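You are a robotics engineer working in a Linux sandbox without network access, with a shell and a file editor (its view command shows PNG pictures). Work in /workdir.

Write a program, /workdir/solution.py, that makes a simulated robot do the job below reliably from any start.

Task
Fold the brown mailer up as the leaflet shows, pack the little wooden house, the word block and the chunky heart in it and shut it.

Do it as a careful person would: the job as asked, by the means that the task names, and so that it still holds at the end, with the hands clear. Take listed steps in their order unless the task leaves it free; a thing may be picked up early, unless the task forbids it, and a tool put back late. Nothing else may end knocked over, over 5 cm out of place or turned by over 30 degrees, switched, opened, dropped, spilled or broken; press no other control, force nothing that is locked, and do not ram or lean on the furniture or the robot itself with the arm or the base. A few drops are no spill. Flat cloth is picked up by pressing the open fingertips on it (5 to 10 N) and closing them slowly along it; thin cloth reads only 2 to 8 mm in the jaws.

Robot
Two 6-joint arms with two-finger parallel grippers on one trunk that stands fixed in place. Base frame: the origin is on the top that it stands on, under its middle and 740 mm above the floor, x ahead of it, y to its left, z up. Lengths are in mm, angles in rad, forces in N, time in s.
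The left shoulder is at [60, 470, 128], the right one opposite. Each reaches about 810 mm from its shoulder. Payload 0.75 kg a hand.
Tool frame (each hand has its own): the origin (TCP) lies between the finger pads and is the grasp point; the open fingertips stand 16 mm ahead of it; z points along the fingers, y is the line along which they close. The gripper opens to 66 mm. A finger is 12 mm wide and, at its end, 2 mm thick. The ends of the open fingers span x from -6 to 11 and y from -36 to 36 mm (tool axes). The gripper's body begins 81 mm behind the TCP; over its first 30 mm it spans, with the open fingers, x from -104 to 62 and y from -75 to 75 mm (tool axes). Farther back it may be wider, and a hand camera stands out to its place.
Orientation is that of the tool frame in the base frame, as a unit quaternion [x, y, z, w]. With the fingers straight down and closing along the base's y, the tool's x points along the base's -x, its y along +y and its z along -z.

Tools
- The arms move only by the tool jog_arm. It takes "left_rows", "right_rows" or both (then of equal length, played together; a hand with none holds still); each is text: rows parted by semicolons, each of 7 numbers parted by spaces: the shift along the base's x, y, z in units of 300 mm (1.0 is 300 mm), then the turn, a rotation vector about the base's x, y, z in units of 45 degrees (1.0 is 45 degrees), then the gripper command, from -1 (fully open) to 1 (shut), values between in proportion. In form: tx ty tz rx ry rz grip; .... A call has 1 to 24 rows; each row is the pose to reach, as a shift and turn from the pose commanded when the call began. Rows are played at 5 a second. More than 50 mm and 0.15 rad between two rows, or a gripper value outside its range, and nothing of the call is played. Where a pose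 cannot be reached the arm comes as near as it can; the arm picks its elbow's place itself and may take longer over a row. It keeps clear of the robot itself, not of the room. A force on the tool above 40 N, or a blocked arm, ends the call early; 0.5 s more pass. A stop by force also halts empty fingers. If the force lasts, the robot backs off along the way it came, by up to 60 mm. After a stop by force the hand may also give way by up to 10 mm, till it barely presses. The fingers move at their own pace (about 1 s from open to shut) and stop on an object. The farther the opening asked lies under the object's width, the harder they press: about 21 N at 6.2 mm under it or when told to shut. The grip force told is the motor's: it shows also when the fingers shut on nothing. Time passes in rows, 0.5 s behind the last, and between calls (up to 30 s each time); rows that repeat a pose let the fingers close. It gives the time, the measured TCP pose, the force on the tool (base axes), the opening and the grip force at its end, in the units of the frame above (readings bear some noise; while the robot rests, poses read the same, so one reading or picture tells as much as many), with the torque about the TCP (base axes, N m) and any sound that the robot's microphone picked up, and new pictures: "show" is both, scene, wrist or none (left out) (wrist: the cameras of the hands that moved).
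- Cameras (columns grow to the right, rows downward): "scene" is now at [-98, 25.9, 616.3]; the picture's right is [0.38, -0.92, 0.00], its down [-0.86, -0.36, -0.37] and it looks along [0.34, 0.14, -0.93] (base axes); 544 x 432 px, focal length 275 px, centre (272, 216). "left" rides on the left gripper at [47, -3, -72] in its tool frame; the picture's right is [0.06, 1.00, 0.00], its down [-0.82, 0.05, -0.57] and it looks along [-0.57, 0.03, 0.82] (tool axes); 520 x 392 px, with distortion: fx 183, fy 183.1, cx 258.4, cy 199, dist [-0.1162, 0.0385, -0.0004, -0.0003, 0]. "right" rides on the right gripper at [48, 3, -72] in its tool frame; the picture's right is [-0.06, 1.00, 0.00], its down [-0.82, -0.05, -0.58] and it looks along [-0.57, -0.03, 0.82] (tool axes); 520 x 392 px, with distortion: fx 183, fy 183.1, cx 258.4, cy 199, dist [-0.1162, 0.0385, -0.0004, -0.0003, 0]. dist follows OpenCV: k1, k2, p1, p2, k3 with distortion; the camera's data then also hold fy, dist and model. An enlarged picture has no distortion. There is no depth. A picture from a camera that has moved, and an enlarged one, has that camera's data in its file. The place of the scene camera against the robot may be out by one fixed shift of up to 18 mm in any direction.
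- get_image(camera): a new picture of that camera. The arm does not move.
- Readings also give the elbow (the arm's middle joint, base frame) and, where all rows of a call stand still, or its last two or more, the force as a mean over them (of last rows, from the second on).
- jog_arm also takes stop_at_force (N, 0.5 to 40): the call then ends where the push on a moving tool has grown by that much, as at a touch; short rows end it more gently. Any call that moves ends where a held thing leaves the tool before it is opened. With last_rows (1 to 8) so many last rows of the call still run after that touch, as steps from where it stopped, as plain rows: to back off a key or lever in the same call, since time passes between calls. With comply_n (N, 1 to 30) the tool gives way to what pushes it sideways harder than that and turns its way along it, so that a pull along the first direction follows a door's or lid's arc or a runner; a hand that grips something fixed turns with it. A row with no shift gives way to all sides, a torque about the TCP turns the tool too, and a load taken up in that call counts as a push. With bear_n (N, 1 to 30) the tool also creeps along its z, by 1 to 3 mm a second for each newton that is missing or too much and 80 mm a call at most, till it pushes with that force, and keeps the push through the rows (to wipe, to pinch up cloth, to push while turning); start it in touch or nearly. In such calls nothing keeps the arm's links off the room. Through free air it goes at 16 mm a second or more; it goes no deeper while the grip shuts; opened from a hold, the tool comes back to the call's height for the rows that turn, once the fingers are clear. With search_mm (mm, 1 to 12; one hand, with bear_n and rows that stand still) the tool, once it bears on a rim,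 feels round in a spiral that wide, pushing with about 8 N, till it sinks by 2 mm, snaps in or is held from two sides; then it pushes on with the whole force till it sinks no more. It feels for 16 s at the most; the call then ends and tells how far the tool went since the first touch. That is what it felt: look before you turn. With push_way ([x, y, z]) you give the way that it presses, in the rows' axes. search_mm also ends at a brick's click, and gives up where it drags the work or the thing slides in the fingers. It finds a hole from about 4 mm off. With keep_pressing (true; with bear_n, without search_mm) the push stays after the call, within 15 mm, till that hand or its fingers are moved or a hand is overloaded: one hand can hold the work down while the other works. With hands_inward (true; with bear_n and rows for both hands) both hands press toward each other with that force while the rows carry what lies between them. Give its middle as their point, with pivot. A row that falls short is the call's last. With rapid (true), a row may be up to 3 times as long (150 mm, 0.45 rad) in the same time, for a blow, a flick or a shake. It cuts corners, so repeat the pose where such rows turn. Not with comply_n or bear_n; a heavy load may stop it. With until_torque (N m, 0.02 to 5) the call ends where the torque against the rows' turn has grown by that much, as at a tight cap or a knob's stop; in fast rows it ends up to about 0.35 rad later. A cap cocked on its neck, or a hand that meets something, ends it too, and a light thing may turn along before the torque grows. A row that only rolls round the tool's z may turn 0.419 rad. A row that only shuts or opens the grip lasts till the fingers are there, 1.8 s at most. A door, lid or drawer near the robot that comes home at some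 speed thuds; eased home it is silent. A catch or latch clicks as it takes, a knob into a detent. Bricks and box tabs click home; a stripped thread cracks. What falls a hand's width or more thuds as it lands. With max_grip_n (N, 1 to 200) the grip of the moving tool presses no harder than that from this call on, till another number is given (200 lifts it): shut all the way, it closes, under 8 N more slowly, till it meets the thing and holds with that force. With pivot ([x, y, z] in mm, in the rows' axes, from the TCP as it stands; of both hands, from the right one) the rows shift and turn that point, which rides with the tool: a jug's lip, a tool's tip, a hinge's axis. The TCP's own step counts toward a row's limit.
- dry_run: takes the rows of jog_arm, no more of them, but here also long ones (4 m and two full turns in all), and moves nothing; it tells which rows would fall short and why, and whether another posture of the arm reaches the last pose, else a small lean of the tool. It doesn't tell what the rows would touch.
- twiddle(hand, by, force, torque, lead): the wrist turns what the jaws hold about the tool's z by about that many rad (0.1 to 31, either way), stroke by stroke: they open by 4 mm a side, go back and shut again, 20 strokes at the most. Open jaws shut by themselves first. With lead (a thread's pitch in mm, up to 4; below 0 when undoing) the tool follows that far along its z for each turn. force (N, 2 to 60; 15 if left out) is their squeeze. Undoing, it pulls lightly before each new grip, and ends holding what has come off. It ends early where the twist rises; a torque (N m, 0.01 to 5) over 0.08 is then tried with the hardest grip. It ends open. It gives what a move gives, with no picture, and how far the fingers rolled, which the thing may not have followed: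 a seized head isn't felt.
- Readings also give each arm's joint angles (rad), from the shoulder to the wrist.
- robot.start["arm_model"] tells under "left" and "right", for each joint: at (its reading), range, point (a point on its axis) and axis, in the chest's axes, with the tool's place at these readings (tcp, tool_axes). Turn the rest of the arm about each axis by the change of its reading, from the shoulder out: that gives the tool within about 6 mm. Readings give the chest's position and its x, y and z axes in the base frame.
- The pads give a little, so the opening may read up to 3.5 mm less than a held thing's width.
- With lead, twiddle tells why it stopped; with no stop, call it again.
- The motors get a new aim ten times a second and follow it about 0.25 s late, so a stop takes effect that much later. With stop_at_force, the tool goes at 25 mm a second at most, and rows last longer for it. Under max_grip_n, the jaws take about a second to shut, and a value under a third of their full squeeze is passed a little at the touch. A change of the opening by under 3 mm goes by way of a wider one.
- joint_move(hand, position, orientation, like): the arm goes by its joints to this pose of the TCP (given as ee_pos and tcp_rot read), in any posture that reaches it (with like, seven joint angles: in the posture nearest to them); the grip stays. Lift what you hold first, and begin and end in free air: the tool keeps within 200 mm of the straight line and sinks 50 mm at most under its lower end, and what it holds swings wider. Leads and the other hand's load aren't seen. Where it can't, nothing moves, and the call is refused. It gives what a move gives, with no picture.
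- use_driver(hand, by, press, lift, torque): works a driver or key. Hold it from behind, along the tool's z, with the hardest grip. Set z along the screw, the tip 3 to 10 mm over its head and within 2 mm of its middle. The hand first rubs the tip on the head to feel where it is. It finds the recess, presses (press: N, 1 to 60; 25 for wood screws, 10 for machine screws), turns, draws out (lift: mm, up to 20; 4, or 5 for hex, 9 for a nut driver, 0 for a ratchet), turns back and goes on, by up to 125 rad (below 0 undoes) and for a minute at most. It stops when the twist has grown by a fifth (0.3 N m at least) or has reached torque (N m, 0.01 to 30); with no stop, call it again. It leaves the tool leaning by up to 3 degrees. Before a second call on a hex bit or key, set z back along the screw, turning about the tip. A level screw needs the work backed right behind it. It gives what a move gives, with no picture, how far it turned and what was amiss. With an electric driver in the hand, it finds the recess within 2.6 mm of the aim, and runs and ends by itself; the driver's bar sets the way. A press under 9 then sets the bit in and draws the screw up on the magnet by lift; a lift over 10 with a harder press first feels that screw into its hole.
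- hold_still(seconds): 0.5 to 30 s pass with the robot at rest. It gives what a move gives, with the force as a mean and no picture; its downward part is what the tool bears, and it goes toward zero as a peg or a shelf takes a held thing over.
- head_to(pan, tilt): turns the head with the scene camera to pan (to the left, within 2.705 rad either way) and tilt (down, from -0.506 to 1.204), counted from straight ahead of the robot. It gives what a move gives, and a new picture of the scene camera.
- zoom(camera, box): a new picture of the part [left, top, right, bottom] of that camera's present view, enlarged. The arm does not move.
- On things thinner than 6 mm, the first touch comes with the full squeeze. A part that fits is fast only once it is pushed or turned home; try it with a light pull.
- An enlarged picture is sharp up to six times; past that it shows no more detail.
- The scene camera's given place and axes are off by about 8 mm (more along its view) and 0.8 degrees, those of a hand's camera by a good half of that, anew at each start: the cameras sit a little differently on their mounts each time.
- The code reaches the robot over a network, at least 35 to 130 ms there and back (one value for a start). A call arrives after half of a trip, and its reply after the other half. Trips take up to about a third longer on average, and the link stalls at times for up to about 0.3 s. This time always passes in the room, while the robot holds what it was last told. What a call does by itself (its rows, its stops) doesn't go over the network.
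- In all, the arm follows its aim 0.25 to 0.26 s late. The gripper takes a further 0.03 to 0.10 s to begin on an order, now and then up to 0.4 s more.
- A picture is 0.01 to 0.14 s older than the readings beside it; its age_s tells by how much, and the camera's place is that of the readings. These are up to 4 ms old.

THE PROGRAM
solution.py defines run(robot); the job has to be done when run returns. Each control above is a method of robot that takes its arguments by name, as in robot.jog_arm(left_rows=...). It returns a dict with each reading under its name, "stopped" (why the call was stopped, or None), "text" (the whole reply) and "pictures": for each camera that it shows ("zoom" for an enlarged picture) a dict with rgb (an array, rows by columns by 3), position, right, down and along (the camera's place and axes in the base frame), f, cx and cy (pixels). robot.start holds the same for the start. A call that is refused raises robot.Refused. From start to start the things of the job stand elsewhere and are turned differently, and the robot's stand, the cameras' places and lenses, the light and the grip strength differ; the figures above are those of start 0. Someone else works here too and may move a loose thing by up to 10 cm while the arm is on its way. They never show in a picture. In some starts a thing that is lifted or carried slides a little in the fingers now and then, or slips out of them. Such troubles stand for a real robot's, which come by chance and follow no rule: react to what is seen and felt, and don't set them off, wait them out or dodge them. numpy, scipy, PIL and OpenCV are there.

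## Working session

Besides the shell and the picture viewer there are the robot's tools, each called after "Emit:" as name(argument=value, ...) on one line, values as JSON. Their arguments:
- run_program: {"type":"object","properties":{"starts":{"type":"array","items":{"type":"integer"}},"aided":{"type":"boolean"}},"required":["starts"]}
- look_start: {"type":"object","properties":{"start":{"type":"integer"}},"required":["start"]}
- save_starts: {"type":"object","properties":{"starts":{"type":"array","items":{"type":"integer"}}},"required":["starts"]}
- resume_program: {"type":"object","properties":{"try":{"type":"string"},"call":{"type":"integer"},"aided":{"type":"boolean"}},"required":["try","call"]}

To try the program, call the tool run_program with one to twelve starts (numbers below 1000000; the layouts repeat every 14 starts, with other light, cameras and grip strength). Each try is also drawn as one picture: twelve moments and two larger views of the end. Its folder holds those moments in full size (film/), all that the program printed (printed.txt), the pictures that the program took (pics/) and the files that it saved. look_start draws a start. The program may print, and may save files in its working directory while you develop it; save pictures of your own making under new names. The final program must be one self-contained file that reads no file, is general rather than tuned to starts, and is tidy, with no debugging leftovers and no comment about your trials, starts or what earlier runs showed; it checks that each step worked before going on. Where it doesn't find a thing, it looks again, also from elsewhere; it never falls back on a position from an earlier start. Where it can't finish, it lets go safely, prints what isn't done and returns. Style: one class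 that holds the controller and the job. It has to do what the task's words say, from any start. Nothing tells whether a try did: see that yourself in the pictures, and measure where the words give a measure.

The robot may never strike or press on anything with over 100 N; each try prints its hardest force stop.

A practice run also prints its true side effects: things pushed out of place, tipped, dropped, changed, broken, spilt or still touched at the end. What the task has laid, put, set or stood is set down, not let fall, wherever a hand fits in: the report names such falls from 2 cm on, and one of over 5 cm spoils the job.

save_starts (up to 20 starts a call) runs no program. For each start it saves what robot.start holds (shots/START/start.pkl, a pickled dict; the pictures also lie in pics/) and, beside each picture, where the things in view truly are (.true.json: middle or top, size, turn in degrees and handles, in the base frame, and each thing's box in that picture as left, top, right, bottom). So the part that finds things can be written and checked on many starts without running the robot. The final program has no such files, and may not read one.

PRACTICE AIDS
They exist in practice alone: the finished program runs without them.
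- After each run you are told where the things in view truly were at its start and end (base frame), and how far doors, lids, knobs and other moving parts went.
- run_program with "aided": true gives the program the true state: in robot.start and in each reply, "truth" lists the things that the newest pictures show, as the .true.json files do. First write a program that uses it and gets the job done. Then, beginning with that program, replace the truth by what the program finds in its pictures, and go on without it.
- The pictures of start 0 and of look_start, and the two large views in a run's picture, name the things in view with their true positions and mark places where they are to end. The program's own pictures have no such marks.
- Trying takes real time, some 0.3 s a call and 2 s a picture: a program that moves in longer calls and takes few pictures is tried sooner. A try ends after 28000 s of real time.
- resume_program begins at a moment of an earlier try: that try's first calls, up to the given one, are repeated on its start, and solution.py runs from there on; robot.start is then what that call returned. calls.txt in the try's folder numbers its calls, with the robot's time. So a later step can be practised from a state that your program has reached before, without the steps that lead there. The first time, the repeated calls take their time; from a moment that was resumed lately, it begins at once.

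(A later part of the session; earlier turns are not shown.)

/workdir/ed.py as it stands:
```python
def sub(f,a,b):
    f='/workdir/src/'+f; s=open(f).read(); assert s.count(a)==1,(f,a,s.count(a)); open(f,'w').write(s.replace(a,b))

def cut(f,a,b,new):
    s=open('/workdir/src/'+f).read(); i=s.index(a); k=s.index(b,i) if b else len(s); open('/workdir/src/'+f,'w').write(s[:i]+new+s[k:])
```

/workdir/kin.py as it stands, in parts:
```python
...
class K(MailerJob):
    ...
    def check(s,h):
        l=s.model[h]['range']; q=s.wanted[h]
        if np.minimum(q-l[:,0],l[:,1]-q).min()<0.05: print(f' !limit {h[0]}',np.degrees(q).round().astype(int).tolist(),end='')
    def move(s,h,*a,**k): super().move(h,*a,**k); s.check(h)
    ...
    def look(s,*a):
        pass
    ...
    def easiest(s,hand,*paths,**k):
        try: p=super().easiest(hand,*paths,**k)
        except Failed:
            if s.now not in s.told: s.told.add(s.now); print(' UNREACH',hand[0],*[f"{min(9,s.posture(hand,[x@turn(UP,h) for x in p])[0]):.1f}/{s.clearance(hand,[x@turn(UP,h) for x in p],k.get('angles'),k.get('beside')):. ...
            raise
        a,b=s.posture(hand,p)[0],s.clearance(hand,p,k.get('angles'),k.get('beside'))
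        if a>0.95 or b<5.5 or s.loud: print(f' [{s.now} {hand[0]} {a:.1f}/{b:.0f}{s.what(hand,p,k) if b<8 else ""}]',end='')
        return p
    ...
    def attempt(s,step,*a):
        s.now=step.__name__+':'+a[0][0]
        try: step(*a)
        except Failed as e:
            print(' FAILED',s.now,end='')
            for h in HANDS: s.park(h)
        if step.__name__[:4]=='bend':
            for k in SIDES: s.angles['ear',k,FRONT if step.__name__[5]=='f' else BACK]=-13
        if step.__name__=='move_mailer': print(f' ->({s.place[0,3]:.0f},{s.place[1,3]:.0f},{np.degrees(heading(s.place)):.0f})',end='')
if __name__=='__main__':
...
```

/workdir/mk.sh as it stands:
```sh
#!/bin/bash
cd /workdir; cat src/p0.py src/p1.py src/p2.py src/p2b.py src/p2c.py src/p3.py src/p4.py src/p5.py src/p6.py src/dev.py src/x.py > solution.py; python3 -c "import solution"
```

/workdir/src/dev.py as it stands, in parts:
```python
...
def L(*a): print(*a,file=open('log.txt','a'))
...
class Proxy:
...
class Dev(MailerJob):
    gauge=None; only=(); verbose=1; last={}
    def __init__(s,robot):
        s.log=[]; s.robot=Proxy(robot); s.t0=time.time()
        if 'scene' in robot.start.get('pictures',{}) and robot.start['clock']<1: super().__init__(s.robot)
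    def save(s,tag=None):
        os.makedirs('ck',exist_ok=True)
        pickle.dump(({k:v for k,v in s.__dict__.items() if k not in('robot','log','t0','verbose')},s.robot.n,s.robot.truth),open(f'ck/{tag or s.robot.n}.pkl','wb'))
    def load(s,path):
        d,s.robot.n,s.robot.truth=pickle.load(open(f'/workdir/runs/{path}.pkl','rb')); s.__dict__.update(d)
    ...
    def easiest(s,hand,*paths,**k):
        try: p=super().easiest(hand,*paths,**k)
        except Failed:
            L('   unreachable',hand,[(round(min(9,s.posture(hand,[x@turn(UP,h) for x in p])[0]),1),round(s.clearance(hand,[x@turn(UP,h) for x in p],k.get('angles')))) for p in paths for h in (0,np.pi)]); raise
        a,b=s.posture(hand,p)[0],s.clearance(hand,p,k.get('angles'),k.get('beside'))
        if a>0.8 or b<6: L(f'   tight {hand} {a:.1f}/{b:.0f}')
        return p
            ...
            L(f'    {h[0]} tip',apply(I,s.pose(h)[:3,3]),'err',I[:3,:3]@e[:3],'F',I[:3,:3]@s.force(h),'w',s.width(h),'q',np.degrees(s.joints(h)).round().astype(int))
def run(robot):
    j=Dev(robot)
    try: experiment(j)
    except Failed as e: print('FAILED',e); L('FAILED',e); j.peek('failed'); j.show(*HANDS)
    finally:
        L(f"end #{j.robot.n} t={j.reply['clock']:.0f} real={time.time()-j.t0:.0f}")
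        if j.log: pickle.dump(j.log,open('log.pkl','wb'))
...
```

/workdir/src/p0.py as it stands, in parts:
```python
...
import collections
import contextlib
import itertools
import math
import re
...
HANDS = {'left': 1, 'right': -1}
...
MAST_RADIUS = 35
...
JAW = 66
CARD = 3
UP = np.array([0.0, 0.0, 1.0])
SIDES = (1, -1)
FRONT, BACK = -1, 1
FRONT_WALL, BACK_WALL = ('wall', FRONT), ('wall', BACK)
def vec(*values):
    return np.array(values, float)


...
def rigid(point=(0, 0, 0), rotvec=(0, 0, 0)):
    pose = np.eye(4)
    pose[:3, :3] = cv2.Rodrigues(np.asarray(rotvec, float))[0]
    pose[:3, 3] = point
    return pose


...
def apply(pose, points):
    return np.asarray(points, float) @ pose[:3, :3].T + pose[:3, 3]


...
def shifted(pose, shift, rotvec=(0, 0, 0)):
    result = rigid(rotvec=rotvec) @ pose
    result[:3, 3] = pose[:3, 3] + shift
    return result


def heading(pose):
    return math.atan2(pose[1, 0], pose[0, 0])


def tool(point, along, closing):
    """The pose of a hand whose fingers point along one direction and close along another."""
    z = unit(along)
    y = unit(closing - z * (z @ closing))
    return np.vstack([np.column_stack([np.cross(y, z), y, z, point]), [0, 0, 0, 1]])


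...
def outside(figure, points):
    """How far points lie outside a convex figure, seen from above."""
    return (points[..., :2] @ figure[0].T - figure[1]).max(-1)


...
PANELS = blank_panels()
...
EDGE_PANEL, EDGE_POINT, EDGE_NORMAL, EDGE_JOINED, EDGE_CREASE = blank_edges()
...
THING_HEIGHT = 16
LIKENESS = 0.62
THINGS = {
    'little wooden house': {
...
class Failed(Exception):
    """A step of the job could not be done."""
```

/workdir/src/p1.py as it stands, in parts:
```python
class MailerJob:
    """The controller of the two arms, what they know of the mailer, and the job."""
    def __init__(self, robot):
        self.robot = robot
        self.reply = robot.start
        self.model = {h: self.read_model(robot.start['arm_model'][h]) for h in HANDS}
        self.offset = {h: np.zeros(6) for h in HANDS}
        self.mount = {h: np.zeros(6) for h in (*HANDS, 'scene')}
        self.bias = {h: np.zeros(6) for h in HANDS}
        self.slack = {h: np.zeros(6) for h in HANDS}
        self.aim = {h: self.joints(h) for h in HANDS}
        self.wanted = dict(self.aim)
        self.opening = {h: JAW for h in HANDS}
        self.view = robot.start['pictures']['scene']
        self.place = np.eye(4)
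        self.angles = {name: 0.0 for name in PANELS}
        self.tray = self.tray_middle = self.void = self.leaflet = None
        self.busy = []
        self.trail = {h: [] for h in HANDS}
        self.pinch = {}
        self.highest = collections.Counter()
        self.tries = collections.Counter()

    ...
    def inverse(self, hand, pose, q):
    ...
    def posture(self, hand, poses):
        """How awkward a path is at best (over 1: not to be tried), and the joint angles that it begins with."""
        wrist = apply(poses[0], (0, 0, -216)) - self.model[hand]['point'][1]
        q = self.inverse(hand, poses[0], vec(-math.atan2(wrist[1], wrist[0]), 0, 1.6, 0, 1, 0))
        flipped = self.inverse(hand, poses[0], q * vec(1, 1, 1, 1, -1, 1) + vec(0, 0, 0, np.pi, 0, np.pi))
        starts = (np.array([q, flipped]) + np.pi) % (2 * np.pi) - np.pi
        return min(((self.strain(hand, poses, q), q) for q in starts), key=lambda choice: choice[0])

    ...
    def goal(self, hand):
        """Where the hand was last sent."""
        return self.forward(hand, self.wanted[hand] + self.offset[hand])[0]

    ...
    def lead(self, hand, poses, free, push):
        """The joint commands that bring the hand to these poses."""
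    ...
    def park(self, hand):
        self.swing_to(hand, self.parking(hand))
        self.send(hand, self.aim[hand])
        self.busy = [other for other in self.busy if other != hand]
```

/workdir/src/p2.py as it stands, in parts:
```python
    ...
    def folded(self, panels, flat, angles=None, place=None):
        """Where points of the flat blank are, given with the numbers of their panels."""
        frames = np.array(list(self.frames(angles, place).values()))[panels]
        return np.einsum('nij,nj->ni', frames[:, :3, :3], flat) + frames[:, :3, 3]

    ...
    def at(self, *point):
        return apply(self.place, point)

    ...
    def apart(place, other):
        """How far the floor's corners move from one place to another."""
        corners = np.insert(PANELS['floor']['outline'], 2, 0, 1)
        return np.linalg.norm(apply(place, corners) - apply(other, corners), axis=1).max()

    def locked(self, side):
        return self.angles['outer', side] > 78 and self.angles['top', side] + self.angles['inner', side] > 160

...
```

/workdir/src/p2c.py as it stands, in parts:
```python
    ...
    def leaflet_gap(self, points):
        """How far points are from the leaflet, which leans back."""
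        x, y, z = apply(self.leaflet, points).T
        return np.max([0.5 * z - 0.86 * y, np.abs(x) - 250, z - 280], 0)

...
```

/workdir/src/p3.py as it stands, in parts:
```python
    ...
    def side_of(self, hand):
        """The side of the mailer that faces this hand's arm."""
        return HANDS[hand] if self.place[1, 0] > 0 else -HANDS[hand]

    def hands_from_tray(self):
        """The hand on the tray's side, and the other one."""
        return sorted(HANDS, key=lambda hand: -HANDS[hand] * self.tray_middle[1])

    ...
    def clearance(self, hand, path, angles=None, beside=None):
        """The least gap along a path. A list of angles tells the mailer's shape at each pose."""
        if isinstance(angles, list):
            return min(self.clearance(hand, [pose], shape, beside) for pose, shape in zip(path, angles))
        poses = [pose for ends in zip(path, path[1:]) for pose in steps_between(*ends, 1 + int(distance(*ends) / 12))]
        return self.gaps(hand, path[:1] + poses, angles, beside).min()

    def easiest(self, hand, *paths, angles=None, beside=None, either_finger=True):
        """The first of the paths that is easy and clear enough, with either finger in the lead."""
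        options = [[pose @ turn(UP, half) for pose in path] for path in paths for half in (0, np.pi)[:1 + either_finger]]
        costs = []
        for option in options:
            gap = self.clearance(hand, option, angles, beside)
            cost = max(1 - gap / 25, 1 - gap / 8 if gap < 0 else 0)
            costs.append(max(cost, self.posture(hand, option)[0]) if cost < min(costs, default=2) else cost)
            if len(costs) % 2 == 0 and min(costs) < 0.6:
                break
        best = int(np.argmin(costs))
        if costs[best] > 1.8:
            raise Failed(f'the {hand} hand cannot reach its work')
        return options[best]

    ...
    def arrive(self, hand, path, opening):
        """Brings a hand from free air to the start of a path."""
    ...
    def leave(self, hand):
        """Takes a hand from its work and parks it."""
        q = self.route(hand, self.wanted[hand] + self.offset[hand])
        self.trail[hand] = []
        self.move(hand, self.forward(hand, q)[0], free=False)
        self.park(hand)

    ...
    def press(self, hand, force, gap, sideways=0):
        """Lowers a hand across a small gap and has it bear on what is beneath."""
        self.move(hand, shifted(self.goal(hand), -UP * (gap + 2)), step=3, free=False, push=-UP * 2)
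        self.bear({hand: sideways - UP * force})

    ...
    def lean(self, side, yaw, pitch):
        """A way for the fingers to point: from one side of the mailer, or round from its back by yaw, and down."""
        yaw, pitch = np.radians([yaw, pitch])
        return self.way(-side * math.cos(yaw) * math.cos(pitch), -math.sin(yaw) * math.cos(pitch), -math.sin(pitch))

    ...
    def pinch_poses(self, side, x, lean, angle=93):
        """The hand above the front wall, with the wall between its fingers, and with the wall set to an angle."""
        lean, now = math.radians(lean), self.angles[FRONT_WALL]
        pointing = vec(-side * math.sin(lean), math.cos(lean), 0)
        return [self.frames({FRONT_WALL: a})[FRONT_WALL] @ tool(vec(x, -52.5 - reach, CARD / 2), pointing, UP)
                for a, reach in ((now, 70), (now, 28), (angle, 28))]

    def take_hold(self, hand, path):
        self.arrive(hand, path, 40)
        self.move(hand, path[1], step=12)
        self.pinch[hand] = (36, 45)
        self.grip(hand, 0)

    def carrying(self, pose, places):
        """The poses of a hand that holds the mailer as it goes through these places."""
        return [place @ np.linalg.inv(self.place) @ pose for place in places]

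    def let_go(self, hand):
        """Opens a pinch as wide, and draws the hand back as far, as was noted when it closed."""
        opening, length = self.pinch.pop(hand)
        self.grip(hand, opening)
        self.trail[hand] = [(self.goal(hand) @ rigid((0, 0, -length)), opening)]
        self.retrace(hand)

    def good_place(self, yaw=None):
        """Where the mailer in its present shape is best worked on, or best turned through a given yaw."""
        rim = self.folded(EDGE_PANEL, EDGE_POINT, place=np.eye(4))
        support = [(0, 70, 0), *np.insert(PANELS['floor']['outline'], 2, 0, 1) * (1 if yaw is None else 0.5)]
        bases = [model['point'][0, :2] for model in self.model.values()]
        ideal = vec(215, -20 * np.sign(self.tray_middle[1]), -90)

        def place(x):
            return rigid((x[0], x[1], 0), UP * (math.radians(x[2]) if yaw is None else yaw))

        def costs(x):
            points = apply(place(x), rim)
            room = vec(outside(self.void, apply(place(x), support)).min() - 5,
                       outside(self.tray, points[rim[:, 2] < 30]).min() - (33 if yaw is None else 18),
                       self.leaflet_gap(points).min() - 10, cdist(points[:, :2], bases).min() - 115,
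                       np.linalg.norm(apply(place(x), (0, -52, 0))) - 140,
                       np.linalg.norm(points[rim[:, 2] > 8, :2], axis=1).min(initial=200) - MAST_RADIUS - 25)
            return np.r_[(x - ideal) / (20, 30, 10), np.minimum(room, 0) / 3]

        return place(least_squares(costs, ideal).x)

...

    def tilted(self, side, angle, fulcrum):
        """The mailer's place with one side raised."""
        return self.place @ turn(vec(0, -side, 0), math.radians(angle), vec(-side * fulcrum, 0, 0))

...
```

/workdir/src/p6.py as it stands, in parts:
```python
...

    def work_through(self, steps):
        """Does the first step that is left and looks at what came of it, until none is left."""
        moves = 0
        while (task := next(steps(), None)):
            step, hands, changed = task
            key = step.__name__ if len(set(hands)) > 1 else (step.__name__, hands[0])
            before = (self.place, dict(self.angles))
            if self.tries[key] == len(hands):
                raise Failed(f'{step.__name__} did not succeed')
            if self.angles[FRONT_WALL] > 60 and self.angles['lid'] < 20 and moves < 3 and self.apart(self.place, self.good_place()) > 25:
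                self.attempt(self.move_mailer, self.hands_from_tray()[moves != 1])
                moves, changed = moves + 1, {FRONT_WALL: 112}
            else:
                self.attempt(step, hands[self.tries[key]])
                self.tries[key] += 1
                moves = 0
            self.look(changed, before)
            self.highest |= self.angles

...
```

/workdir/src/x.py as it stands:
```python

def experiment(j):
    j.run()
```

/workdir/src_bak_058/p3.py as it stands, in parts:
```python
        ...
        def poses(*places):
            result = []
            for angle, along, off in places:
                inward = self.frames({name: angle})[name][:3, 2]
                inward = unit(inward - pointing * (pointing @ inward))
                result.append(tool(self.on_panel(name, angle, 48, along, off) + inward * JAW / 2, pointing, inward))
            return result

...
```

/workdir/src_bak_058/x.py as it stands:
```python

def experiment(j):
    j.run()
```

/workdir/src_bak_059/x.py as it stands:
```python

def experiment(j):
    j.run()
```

```bash
cd /workdir && cat > pl.py <<'E'
from kin import *
import io,contextlib
class Q(K):
    def route(s,hand,near): return near
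    def easiest(s,hand,*paths,**k):
        p=MailerJob.easiest(s,hand,*paths,**k); s.worst=(max(s.worst[0],s.posture(hand,p)[0]),min(s.worst[1],s.clearance(hand,p,k.get('angles'),k.get('beside')))); return p
    def move(s,h,p,*a,**k): p=p[-1] if isinstance(p,list) else p; s.wanted[h]=s.aim[h]=s.inverse(h,p,s.wanted[h])
    def check(s,h): pass
Q.worst=(0,0)
j=Q(10); yaw=float(sys.argv[1]); A0=dict(j.angles)
steps=sys.argv[2].split(',')
for cx,cy in eval(sys.argv[3]):
    line=f'{cx},{cy},{yaw:.0f}'
    for st in steps:
        A={'scoop_front':{},'bend_front':{FRONT_WALL:15},'raise_back':{FRONT_WALL:88},'bend_back':{FRONT_WALL:88,BACK_WALL:54}}.get(st,{FRONT_WALL:88,BACK_WALL:88})
        j.place=rigid((cx,cy,0),UP*np.radians(yaw)); j.angles={**A0,**A}; rim=j.folded(EDGE_PANEL,EDGE_POINT)
        line+=f' | {st} leaf{j.leaflet_gap(rim).min():.0f} mast{np.linalg.norm(rim[rim[:,2]>8,:2],axis=1).min(initial=200):.0f}'
        for h in HANDS:
            j.place=rigid((cx,cy,0),UP*np.radians(yaw)); j.angles={**A0,**A}; j.worst=(0,99)
            for g in HANDS: j.park(g)
            try: getattr(j,st)(h); line+=f' {h[0]}{j.worst[0]:.1f}/{j.worst[1]:.0f}'
            except Failed as e: line+=f' {h[0]}:no-{str(e)[4]}'
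    print(line,flush=True)
E
G='[(x,y) for x in (120,150) for y in (-20,40,90,140)]'; (python3 pl.py -90 raise_back,bend_back "$G" > k1.txt 2>&1; python3 pl.py -70 raise_back,bend_back "$G" >> k1.txt 2>&1) & (python3 pl.py -110 raise_back,bend_back "$G" > k2.txt 2>&1; python3 pl.py -130 raise_back,bend_back '[(x,y) for x in (150,190) for y in (-20,40,90)]' >> k2.txt 2>&1); wait; cat k1.txt k2.txt
```

```text
120,-20,-90 | raise_back leaf6 mast67 l:no-r r:no-l | bend_back leaf164 mast67 l0.5/7 r0.6/-2
120,40,-90 | raise_back leaf2 mast67 l:no-r r:no-l | bend_back leaf161 mast67 l0.6/4 r0.5/2
120,90,-90 | raise_back leaf-1 mast67 l:no-r r0.7/7 | bend_back leaf158 mast67 l0.7/1 r0.8/7
120,140,-90 | raise_back leaf-4 mast68 l1.5/-1 r0.7/7 | bend_back leaf155 mast68 l1.3/1 r:no-l
150,-20,-90 | raise_back leaf-20 mast97 l:no-r r:no-l | bend_back leaf138 mast97 l:no-l r0.5/-2
150,40,-90 | raise_back leaf-24 mast97 l:no-r r1.0/-1 | bend_back leaf135 mast97 l:no-l r0.4/-1
150,90,-90 | raise_back leaf-27 mast97 l0.7/7 r0.6/7 | bend_back leaf132 mast97 l:no-l r0.5/-4
150,140,-90 | raise_back leaf-30 mast98 l0.7/-0 r0.6/7 | bend_back leaf129 mast98 l:no-l r:no-r
120,-20,-70 | raise_back leaf4 mast53 l1.5/-1 r:no-l | bend_back leaf145 mast53 l0.5/8 r:no-r
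120,40,-70 | raise_back leaf1 mast74 l:no-l r:no-l | bend_back leaf141 mast74 l0.4/11 r:no-r
120,90,-70 | raise_back leaf-2 mast91 l:no-l r1.4/1 | bend_back leaf138 mast91 l0.3/15 r:no-r
120,140,-70 | raise_back leaf-5 mast108 l:no-l r0.6/7 | bend_back leaf135 mast108 l0.3/15 r:no-r
150,-20,-70 | raise_back leaf-21 mast81 l0.6/1 r:no-l | bend_back leaf119 mast81 l0.4/7 r:no-r
150,40,-70 | raise_back leaf-25 mast102 l:no-r r:no-l | bend_back leaf115 mast102 l0.4/7 r:no-r
150,90,-70 | raise_back leaf-28 mast119 l:no-l r0.7/1 | bend_back leaf112 mast119 l0.4/7 r:no-r
150,140,-70 | raise_back leaf-31 mast136 l:no-l r0.5/3 | bend_back leaf109 mast136 l0.4/7 r:no-r
120,-20,-110 | raise_back leaf8 mast67 l:no-r r:no-l | bend_back leaf123 mast67 l:no-l r0.3/-2
120,40,-110 | raise_back leaf5 mast46 l:no-r r:no-r | bend_back leaf120 mast46 l:no-l r0.3/-2
120,90,-110 | raise_back leaf2 mast29 l1.0/1 r:no-r | bend_back leaf117 mast29 l:no-l r0.3/4
120,140,-110 | raise_back leaf-1 mast39 l:no-r r:no-r | bend_back leaf114 mast39 l:no-l r0.5/15
150,-20,-110 | raise_back leaf-17 mast95 l:no-l r1.1/-5 | bend_back leaf98 mast95 l:no-l r0.3/-2
150,40,-110 | raise_back leaf-21 mast74 l:no-l r0.6/-2 | bend_back leaf94 mast74 l:no-l r0.3/-2
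150,90,-110 | raise_back leaf-24 mast58 l:no-l r1.0/0 | bend_back leaf91 mast58 l:no-l r0.3/-2
150,140,-110 | raise_back leaf-27 mast63 l:no-l r:no-r | bend_back leaf88 mast63 l:no-l r0.4/7
150,-20,-130 | raise_back leaf13 mast75 l:no-l r0.7/-1 | bend_back leaf54 mast75 l:no-l r0.3/-3
150,40,-130 | raise_back leaf6 mast37 l:no-l r:no-r | bend_back leaf51 mast37 l:no-l r0.3/-2
150,90,-130 | raise_back leaf3 mast30 l:no-l r:no-r | bend_back leaf48 mast30 l:no-l r0.3/-2
190,-20,-130 | raise_back leaf-18 mast106 l:no-l r0.6/-5 | bend_back leaf20 mast106 l:no-l r0.3/-3
190,40,-130 | raise_back leaf-28 mast70 l:no-l r0.9/-2 | bend_back leaf16 mast70 l:no-l r0.4/-2
190,90,-130 | raise_back leaf-31 mast66 l:no-l r:no-r | bend_back leaf13 mast66 l:no-l r0.3/-2
```

```bash
cd /workdir && cat > e_.py <<'E'
from ed import sub,cut
sub('p0.py','import contextlib\n','import contextlib\nimport copy\n')
sub('p1.py','''        self.pinch = {}
''','''        self.pinch = {}
        self.hardest = 0
''')
sub('p3.py','''        best = int(np.argmin(costs))
        if costs[best] > 1.8:''','''        best = int(np.argmin(costs))
        self.hardest = max(self.hardest, costs[best])
        if costs[best] > 1.8:''')
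cut('p3.py','    def good_place(','    def tilted(','''    def mast_gap(self, place):
        """How far from the mast the panels are that stand, or that are the next to rise."""
        rim = self.folded(EDGE_PANEL, EDGE_POINT, {FRONT_WALL: max(self.angles[FRONT_WALL], 20)}, place)
        return np.linalg.norm(rim[rim[:, 2] > 8, :2], axis=1).min() - MAST_RADIUS

    def good_place(self, wish, passing=False):
        """The place nearest to a wished x, y and yaw at which the mailer has room to be worked on, or to pass."""
        rim = self.folded(EDGE_PANEL, EDGE_POINT, place=np.eye(4))
        support = [(0, 70, 0), *np.insert(PANELS['floor']['outline'], 2, 0, 1) * (0.5 if passing else 1)]
        bases = [model['point'][0, :2] for model in self.model.values()]

        def place(x):
            return rigid((x[0], x[1], 0), UP * math.radians(x[2]))

        def costs(x):
            points = apply(place(x), rim)
            room = vec(outside(self.void, apply(place(x), support)).min() - 5,
                       outside(self.tray, points[rim[:, 2] < 30]).min() - (18 if passing else 33),
                       self.leaflet_gap(points).min() - 5, cdist(points[:, :2], bases).min() - 115,
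                       np.linalg.norm(apply(place(x), (0, -52, 0))) - 130, self.mast_gap(place(x)) - 25)
            return np.r_[(x - wish) / (20, 30, 0.1 if passing else 10), np.minimum(room, 0) / 3]

        return place(least_squares(costs, wish).x)

    def usual_place(self):
        return vec(215, -20 * np.sign(self.tray_middle[1]), -90)

    def drag_blank(self, hand, place):
        """Presses both open fingertips on the flat mailer and draws it to a place."""
        ways = [(self.way(x * lean, y * lean, -1), self.way(y, x, 0)) for lean in (0, 0.4, -0.4) for x, y in ((1, 0), (0, 1))]
        grasps = [[tool(self.at(0, 20, z), way, closing) for z in (CARD + 8, CARD)] for way, closing in ways]
        path = self.easiest(hand, *(grasp + self.carrying(grasp[1], [place]) for grasp in grasps))
        self.arrive(hand, path, JAW)
        self.press(hand, 10, 8)
        self.move(hand, self.carrying(self.goal(hand), [place]), step=4, free=False, push=-UP * 10)
        self.place = place
        self.move(hand, shifted(self.goal(hand), UP * 20), free=False)
        self.leave(hand)

    def move_mailer(self, hand, place):
        """Draws the mailer by a wall to a place. In a wide turn the lid swings away from the tray."""
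        side, now, way = self.side_of(hand), heading(self.place), np.sign(self.tray_middle[1])
        change = way * ((way * (heading(place) - now) + 1.2) % (2 * np.pi) - 1.2)
        courses = [[place]]
        if abs(change) > 1.2:
            places = [self.good_place(np.r_[self.usual_place()[:2], math.degrees(now + change * t)], True) for t in np.arange(12) / 12]
            courses = [places + [place], places[:8]][:1 + (abs(change) > 2.4)]
        grasps = [self.pinch_poses(side, x, lean) for x, lean in ((0, 0), (0, 20), (side * 45, 10))]
        if self.locked(side):
            grasps.append([tool(self.at(side * 84, -8, z), self.lean(side, -90, 65), self.way(1, 0, 0)) for z in (75, 35, 35)])
        choices = [(grasp, self.carrying(grasp[2], course)) for course in courses for grasp in grasps]
        path = self.easiest(hand, *(grasp + carry for grasp, carry in choices), still=3)
        self.take_hold(hand, path)
        try:
            self.move(hand, [shifted(pose, UP * 2) for pose in path[2:]] + path[-1:], step=10)
        finally:
            place = self.goal(hand) @ np.linalg.inv(path[2]) @ self.place
            self.place = rigid((*place[:2, 3], 0), UP * heading(place))
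        self.let_go(hand)

''')
sub('p3.py','''        choices = [(grasp, self.carrying(grasp[2], course)) for course in courses for grasp in grasps]
        path = self.easiest(hand, *(grasp + carry for grasp, carry in choices), still=3)
''','''        path = self.easiest(hand, *(grasp + self.carrying(grasp[2], course) for course in courses for grasp in grasps), until=3)
''')
sub('p3.py','''    def easiest(self, hand, *paths, angles=None, beside=None, either_finger=True):
        """The first of the paths that is easy and clear enough, with either finger in the lead."""
''','''    def easiest(self, hand, *paths, angles=None, beside=None, either_finger=True, until=None):
        """The first of the paths that is easy and clear enough, with either finger in the lead.

        A hand that takes the mailer along has to clear it only until then, for so many poses.
        """
''')
sub('p3.py','gap = self.clearance(hand, option, angles, beside)','gap = self.clearance(hand, option[:until], angles, beside)')
cut('p6.py','    def work_through','    def run(','''    def rehearse(self, place, step, *arguments):
        """How hard a step would be with the mailer at a place. A copy of the controller goes through it without the robot."""
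        double = copy.deepcopy(self, {id(self.robot): None})
        double.place, double.hardest = place, 2 - self.mast_gap(place) / 15
        double.follow = double.send = double.dwell = double.park = double.leave = lambda *_: None
        double.joints, double.route = double.wanted.get, lambda hand, near: near
        with contextlib.suppress(Failed):
            getattr(double, step.__name__)(*arguments)
        return double.hardest

    def ablest(self, place, step, hands, *arguments):
        """The first of the hands for which a step is easy, or else the one for which it is least hard, and how hard it is."""
        costs = {}
        for hand in dict.fromkeys(hands):
            if min(costs.values(), default=np.inf) > EASY:
                costs[hand] = self.rehearse(place, step, hand, *arguments)
        return min(costs.items(), key=lambda choice: choice[1])

    def stations(self):
        """Places at which the mailer might be worked on, the likeliest first."""
        usual, seen = self.usual_place(), []
        if self.angles[FRONT_WALL] < 60:
            usual = vec(*self.place[:2, 3], math.degrees(heading(self.place)))
            yield self.place
        offsets = itertools.product((0, 30, -50, -100), range(-120, 121, 40), (0, 20, -20))
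        for offset in sorted(offsets, key=lambda offset: np.linalg.norm(np.divide(offset, (60, 50, 12)))):
            place = self.good_place(usual + offset)
            for choice in (self.place, place) if self.apart(self.place, place) < 28 else (place,):
                if all(self.apart(choice, other) > 15 for other in seen):
                    seen.append(choice)
                    yield choice

    def arrange(self, step, hands, places):
        """What to do for a step: the step itself with one of the hands, or first a move to a place where it is easier."""
        best, least = (step, hands[0]), np.inf
        move = self.drag_blank if self.angles[FRONT_WALL] < 60 else self.move_mailer
        for rank, place in enumerate(places):
            hand, cost = self.ablest(place, step, hands)
            choice = (step, hand)
            if place is not self.place and cost < least:
                hand, effort = self.ablest(self.place, move, self.hands_from_tray()[::-1], place)
                choice, cost = (move, hand, place), max(cost, effort - 0.3)
            if cost + rank / 100 < least:
                best, least = choice, cost + rank / 100
            if least < EASY + rank / 100:
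                break
        return best

    def work_through(self, steps):
        """Does the first step that is left and looks at what came of it, until none is left."""
        moves = 0
        while (task := next(steps(), None)):
            step, hands, changed = task
            key = step.__name__ if len(set(hands)) > 1 else (step.__name__, hands[0])
            before = (self.place, dict(self.angles))
            if self.tries[key] == len(hands):
                raise Failed(f'{step.__name__} did not succeed')
            places = self.stations() if moves < 4 and self.angles['lid'] < 20 else [self.place]
            action = self.arrange(step, hands[self.tries[key]:], places)
            self.attempt(*action)
            if action[0] == step:
                self.tries[key] += 1
                moves = 0
            else:
                moves, changed = moves + 1, {FRONT_WALL: 112} if self.angles[FRONT_WALL] > 60 else {}
            self.look(changed, before)
            self.highest |= self.angles

''')
sub('p0.py','LIKENESS = 0.62\n','LIKENESS = 0.62\n')
sub('p0.py','CARD = 3\n','CARD = 3\nEASY = 1.1\n')
sub('p3.py','''        path = self.easiest(hand, *(grasp + self.carrying(grasp[1], [place]) for grasp in grasps))''','''        path = self.easiest(hand, *(grasp + self.carrying(grasp[1], [place]) for grasp in grasps))''')
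# dev
sub('dev.py',"        s.log=[]; s.robot=Proxy(robot)","        s.robot=Proxy(robot)")
sub('dev.py',"    gauge=None; only=()","    log=[]; gauge=None; only=()")
sub('dev.py',"""    def easiest(s,hand,*paths,**k):
""","""    def arrange(s,step,hands,places):
        t=time.time(); s.count=0; r=super().arrange(step,hands,places)
        if s.count>3: L(f'   arranged {step.__name__}: {s.count} rehearsals {time.time()-t:.0f}s',r[0].__name__,r[1],*[(p[:2,3].round(),round(np.degrees(heading(p)))) for p in r[2:]])
        return r
    def rehearse(s,*a): s.count+=1; return super().rehearse(*a)
    def easiest(s,hand,*paths,**k):
        if s.robot is None: return super().easiest(hand,*paths,**k)
""")
sub('dev.py',"s.clearance(hand,p,k.get('angles'),k.get('beside'))","s.clearance(hand,p[:k.get('until')],k.get('angles'),k.get('beside'))")
sub('dev.py',"if a>0.8 or b<6: L(","if a>0.95 or b<4: L(")
sub('dev.py',"for p in paths for h in (0,np.pi)]); raise","for p in paths[:4] for h in (0,np.pi)]); raise")
s=open('/workdir/kin.py').read()
s=s.replace("""    def easiest(s,hand,*paths,**k):
""","""    def rehearse(s,*a): s.count=getattr(s,'count',0)+1; return super().rehearse(*a)
    def arrange(s,*a):
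        s.count=0; r=super().arrange(*a)
        if s.count>3: print(f' ({s.count}x {a[0].__name__})',end='')
        return r
    def easiest(s,hand,*paths,**k):
        if s.robot is None: return super().easiest(hand,*paths,**k)
""").replace("a,b=s.posture(hand,p)[0],s.clearance(hand,p,","a,b=s.posture(hand,p)[0],s.clearance(hand,p[:k.get('until')],")
s=s.replace("if step.__name__=='move_mailer': print(f' ->(","if step.__name__ in('move_mailer','drag_blank'): print(f' {s.now[0]}{s.now[-1]}->(").replace("""        if np.minimum(q-l""","""        if s.robot and np.minimum(q-l""")
open('/workdir/kin.py','w').write(s)
E
python3 e_.py && ./mk.sh && time (python3 kin.py 0 3 8 9 11 > k1.txt 2>&1 & python3 kin.py 10 13 > k2.txt 2>&1; wait); cat k1.txt k2.txt
```

```text
0 : mr->(215,-20,-169) mr->(215,-20,-90)
3 : mr->(220,-29,-93)
8 : mr->(215,-20,-175) mr->(215,-63,-91) mr->(215,-20,-90)
9 : mr->(211,-84,-93) mr->(215,-20,-90)
11 : mr->(215,-20,-178) mr->(223,-75,-94) mr->(215,-20,-90) [pack:c l 0.7/-4 p10b0FW]
10 : (139x scoop_front) dl->(112,148,-64) <route scoop_front:l l -3> <route bend_front:l l 2> (5x raise_back) ml->(162,22,-39) (4x raise_back) (25x bend_back) ml->(144,84,-97) (24x bend_back) ml->(215,42,-88) [fold_back_ear:r r 0.6/1 p9b1e+f]
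13 : mr->(209,-60,-107) mr->(215,-20,-90)
real	1m37.868s
user	2m56.339s
sys	0m0.228s
```

```bash
cd /workdir && cp -r src src_bak_061 && ./mk.sh && wc -l src/*.py solution.py && python3 -c "import ast;ast.parse(open('solution.py').read())"
```

```text
   112 src/dev.py
   248 src/p0.py
   244 src/p1.py
   207 src/p2.py
   171 src/p2b.py
    84 src/p2c.py
   515 src/p3.py
   106 src/p4.py
   166 src/p5.py
   147 src/p6.py
     3 src/x.py
  2003 solution.py
  4006 total
```

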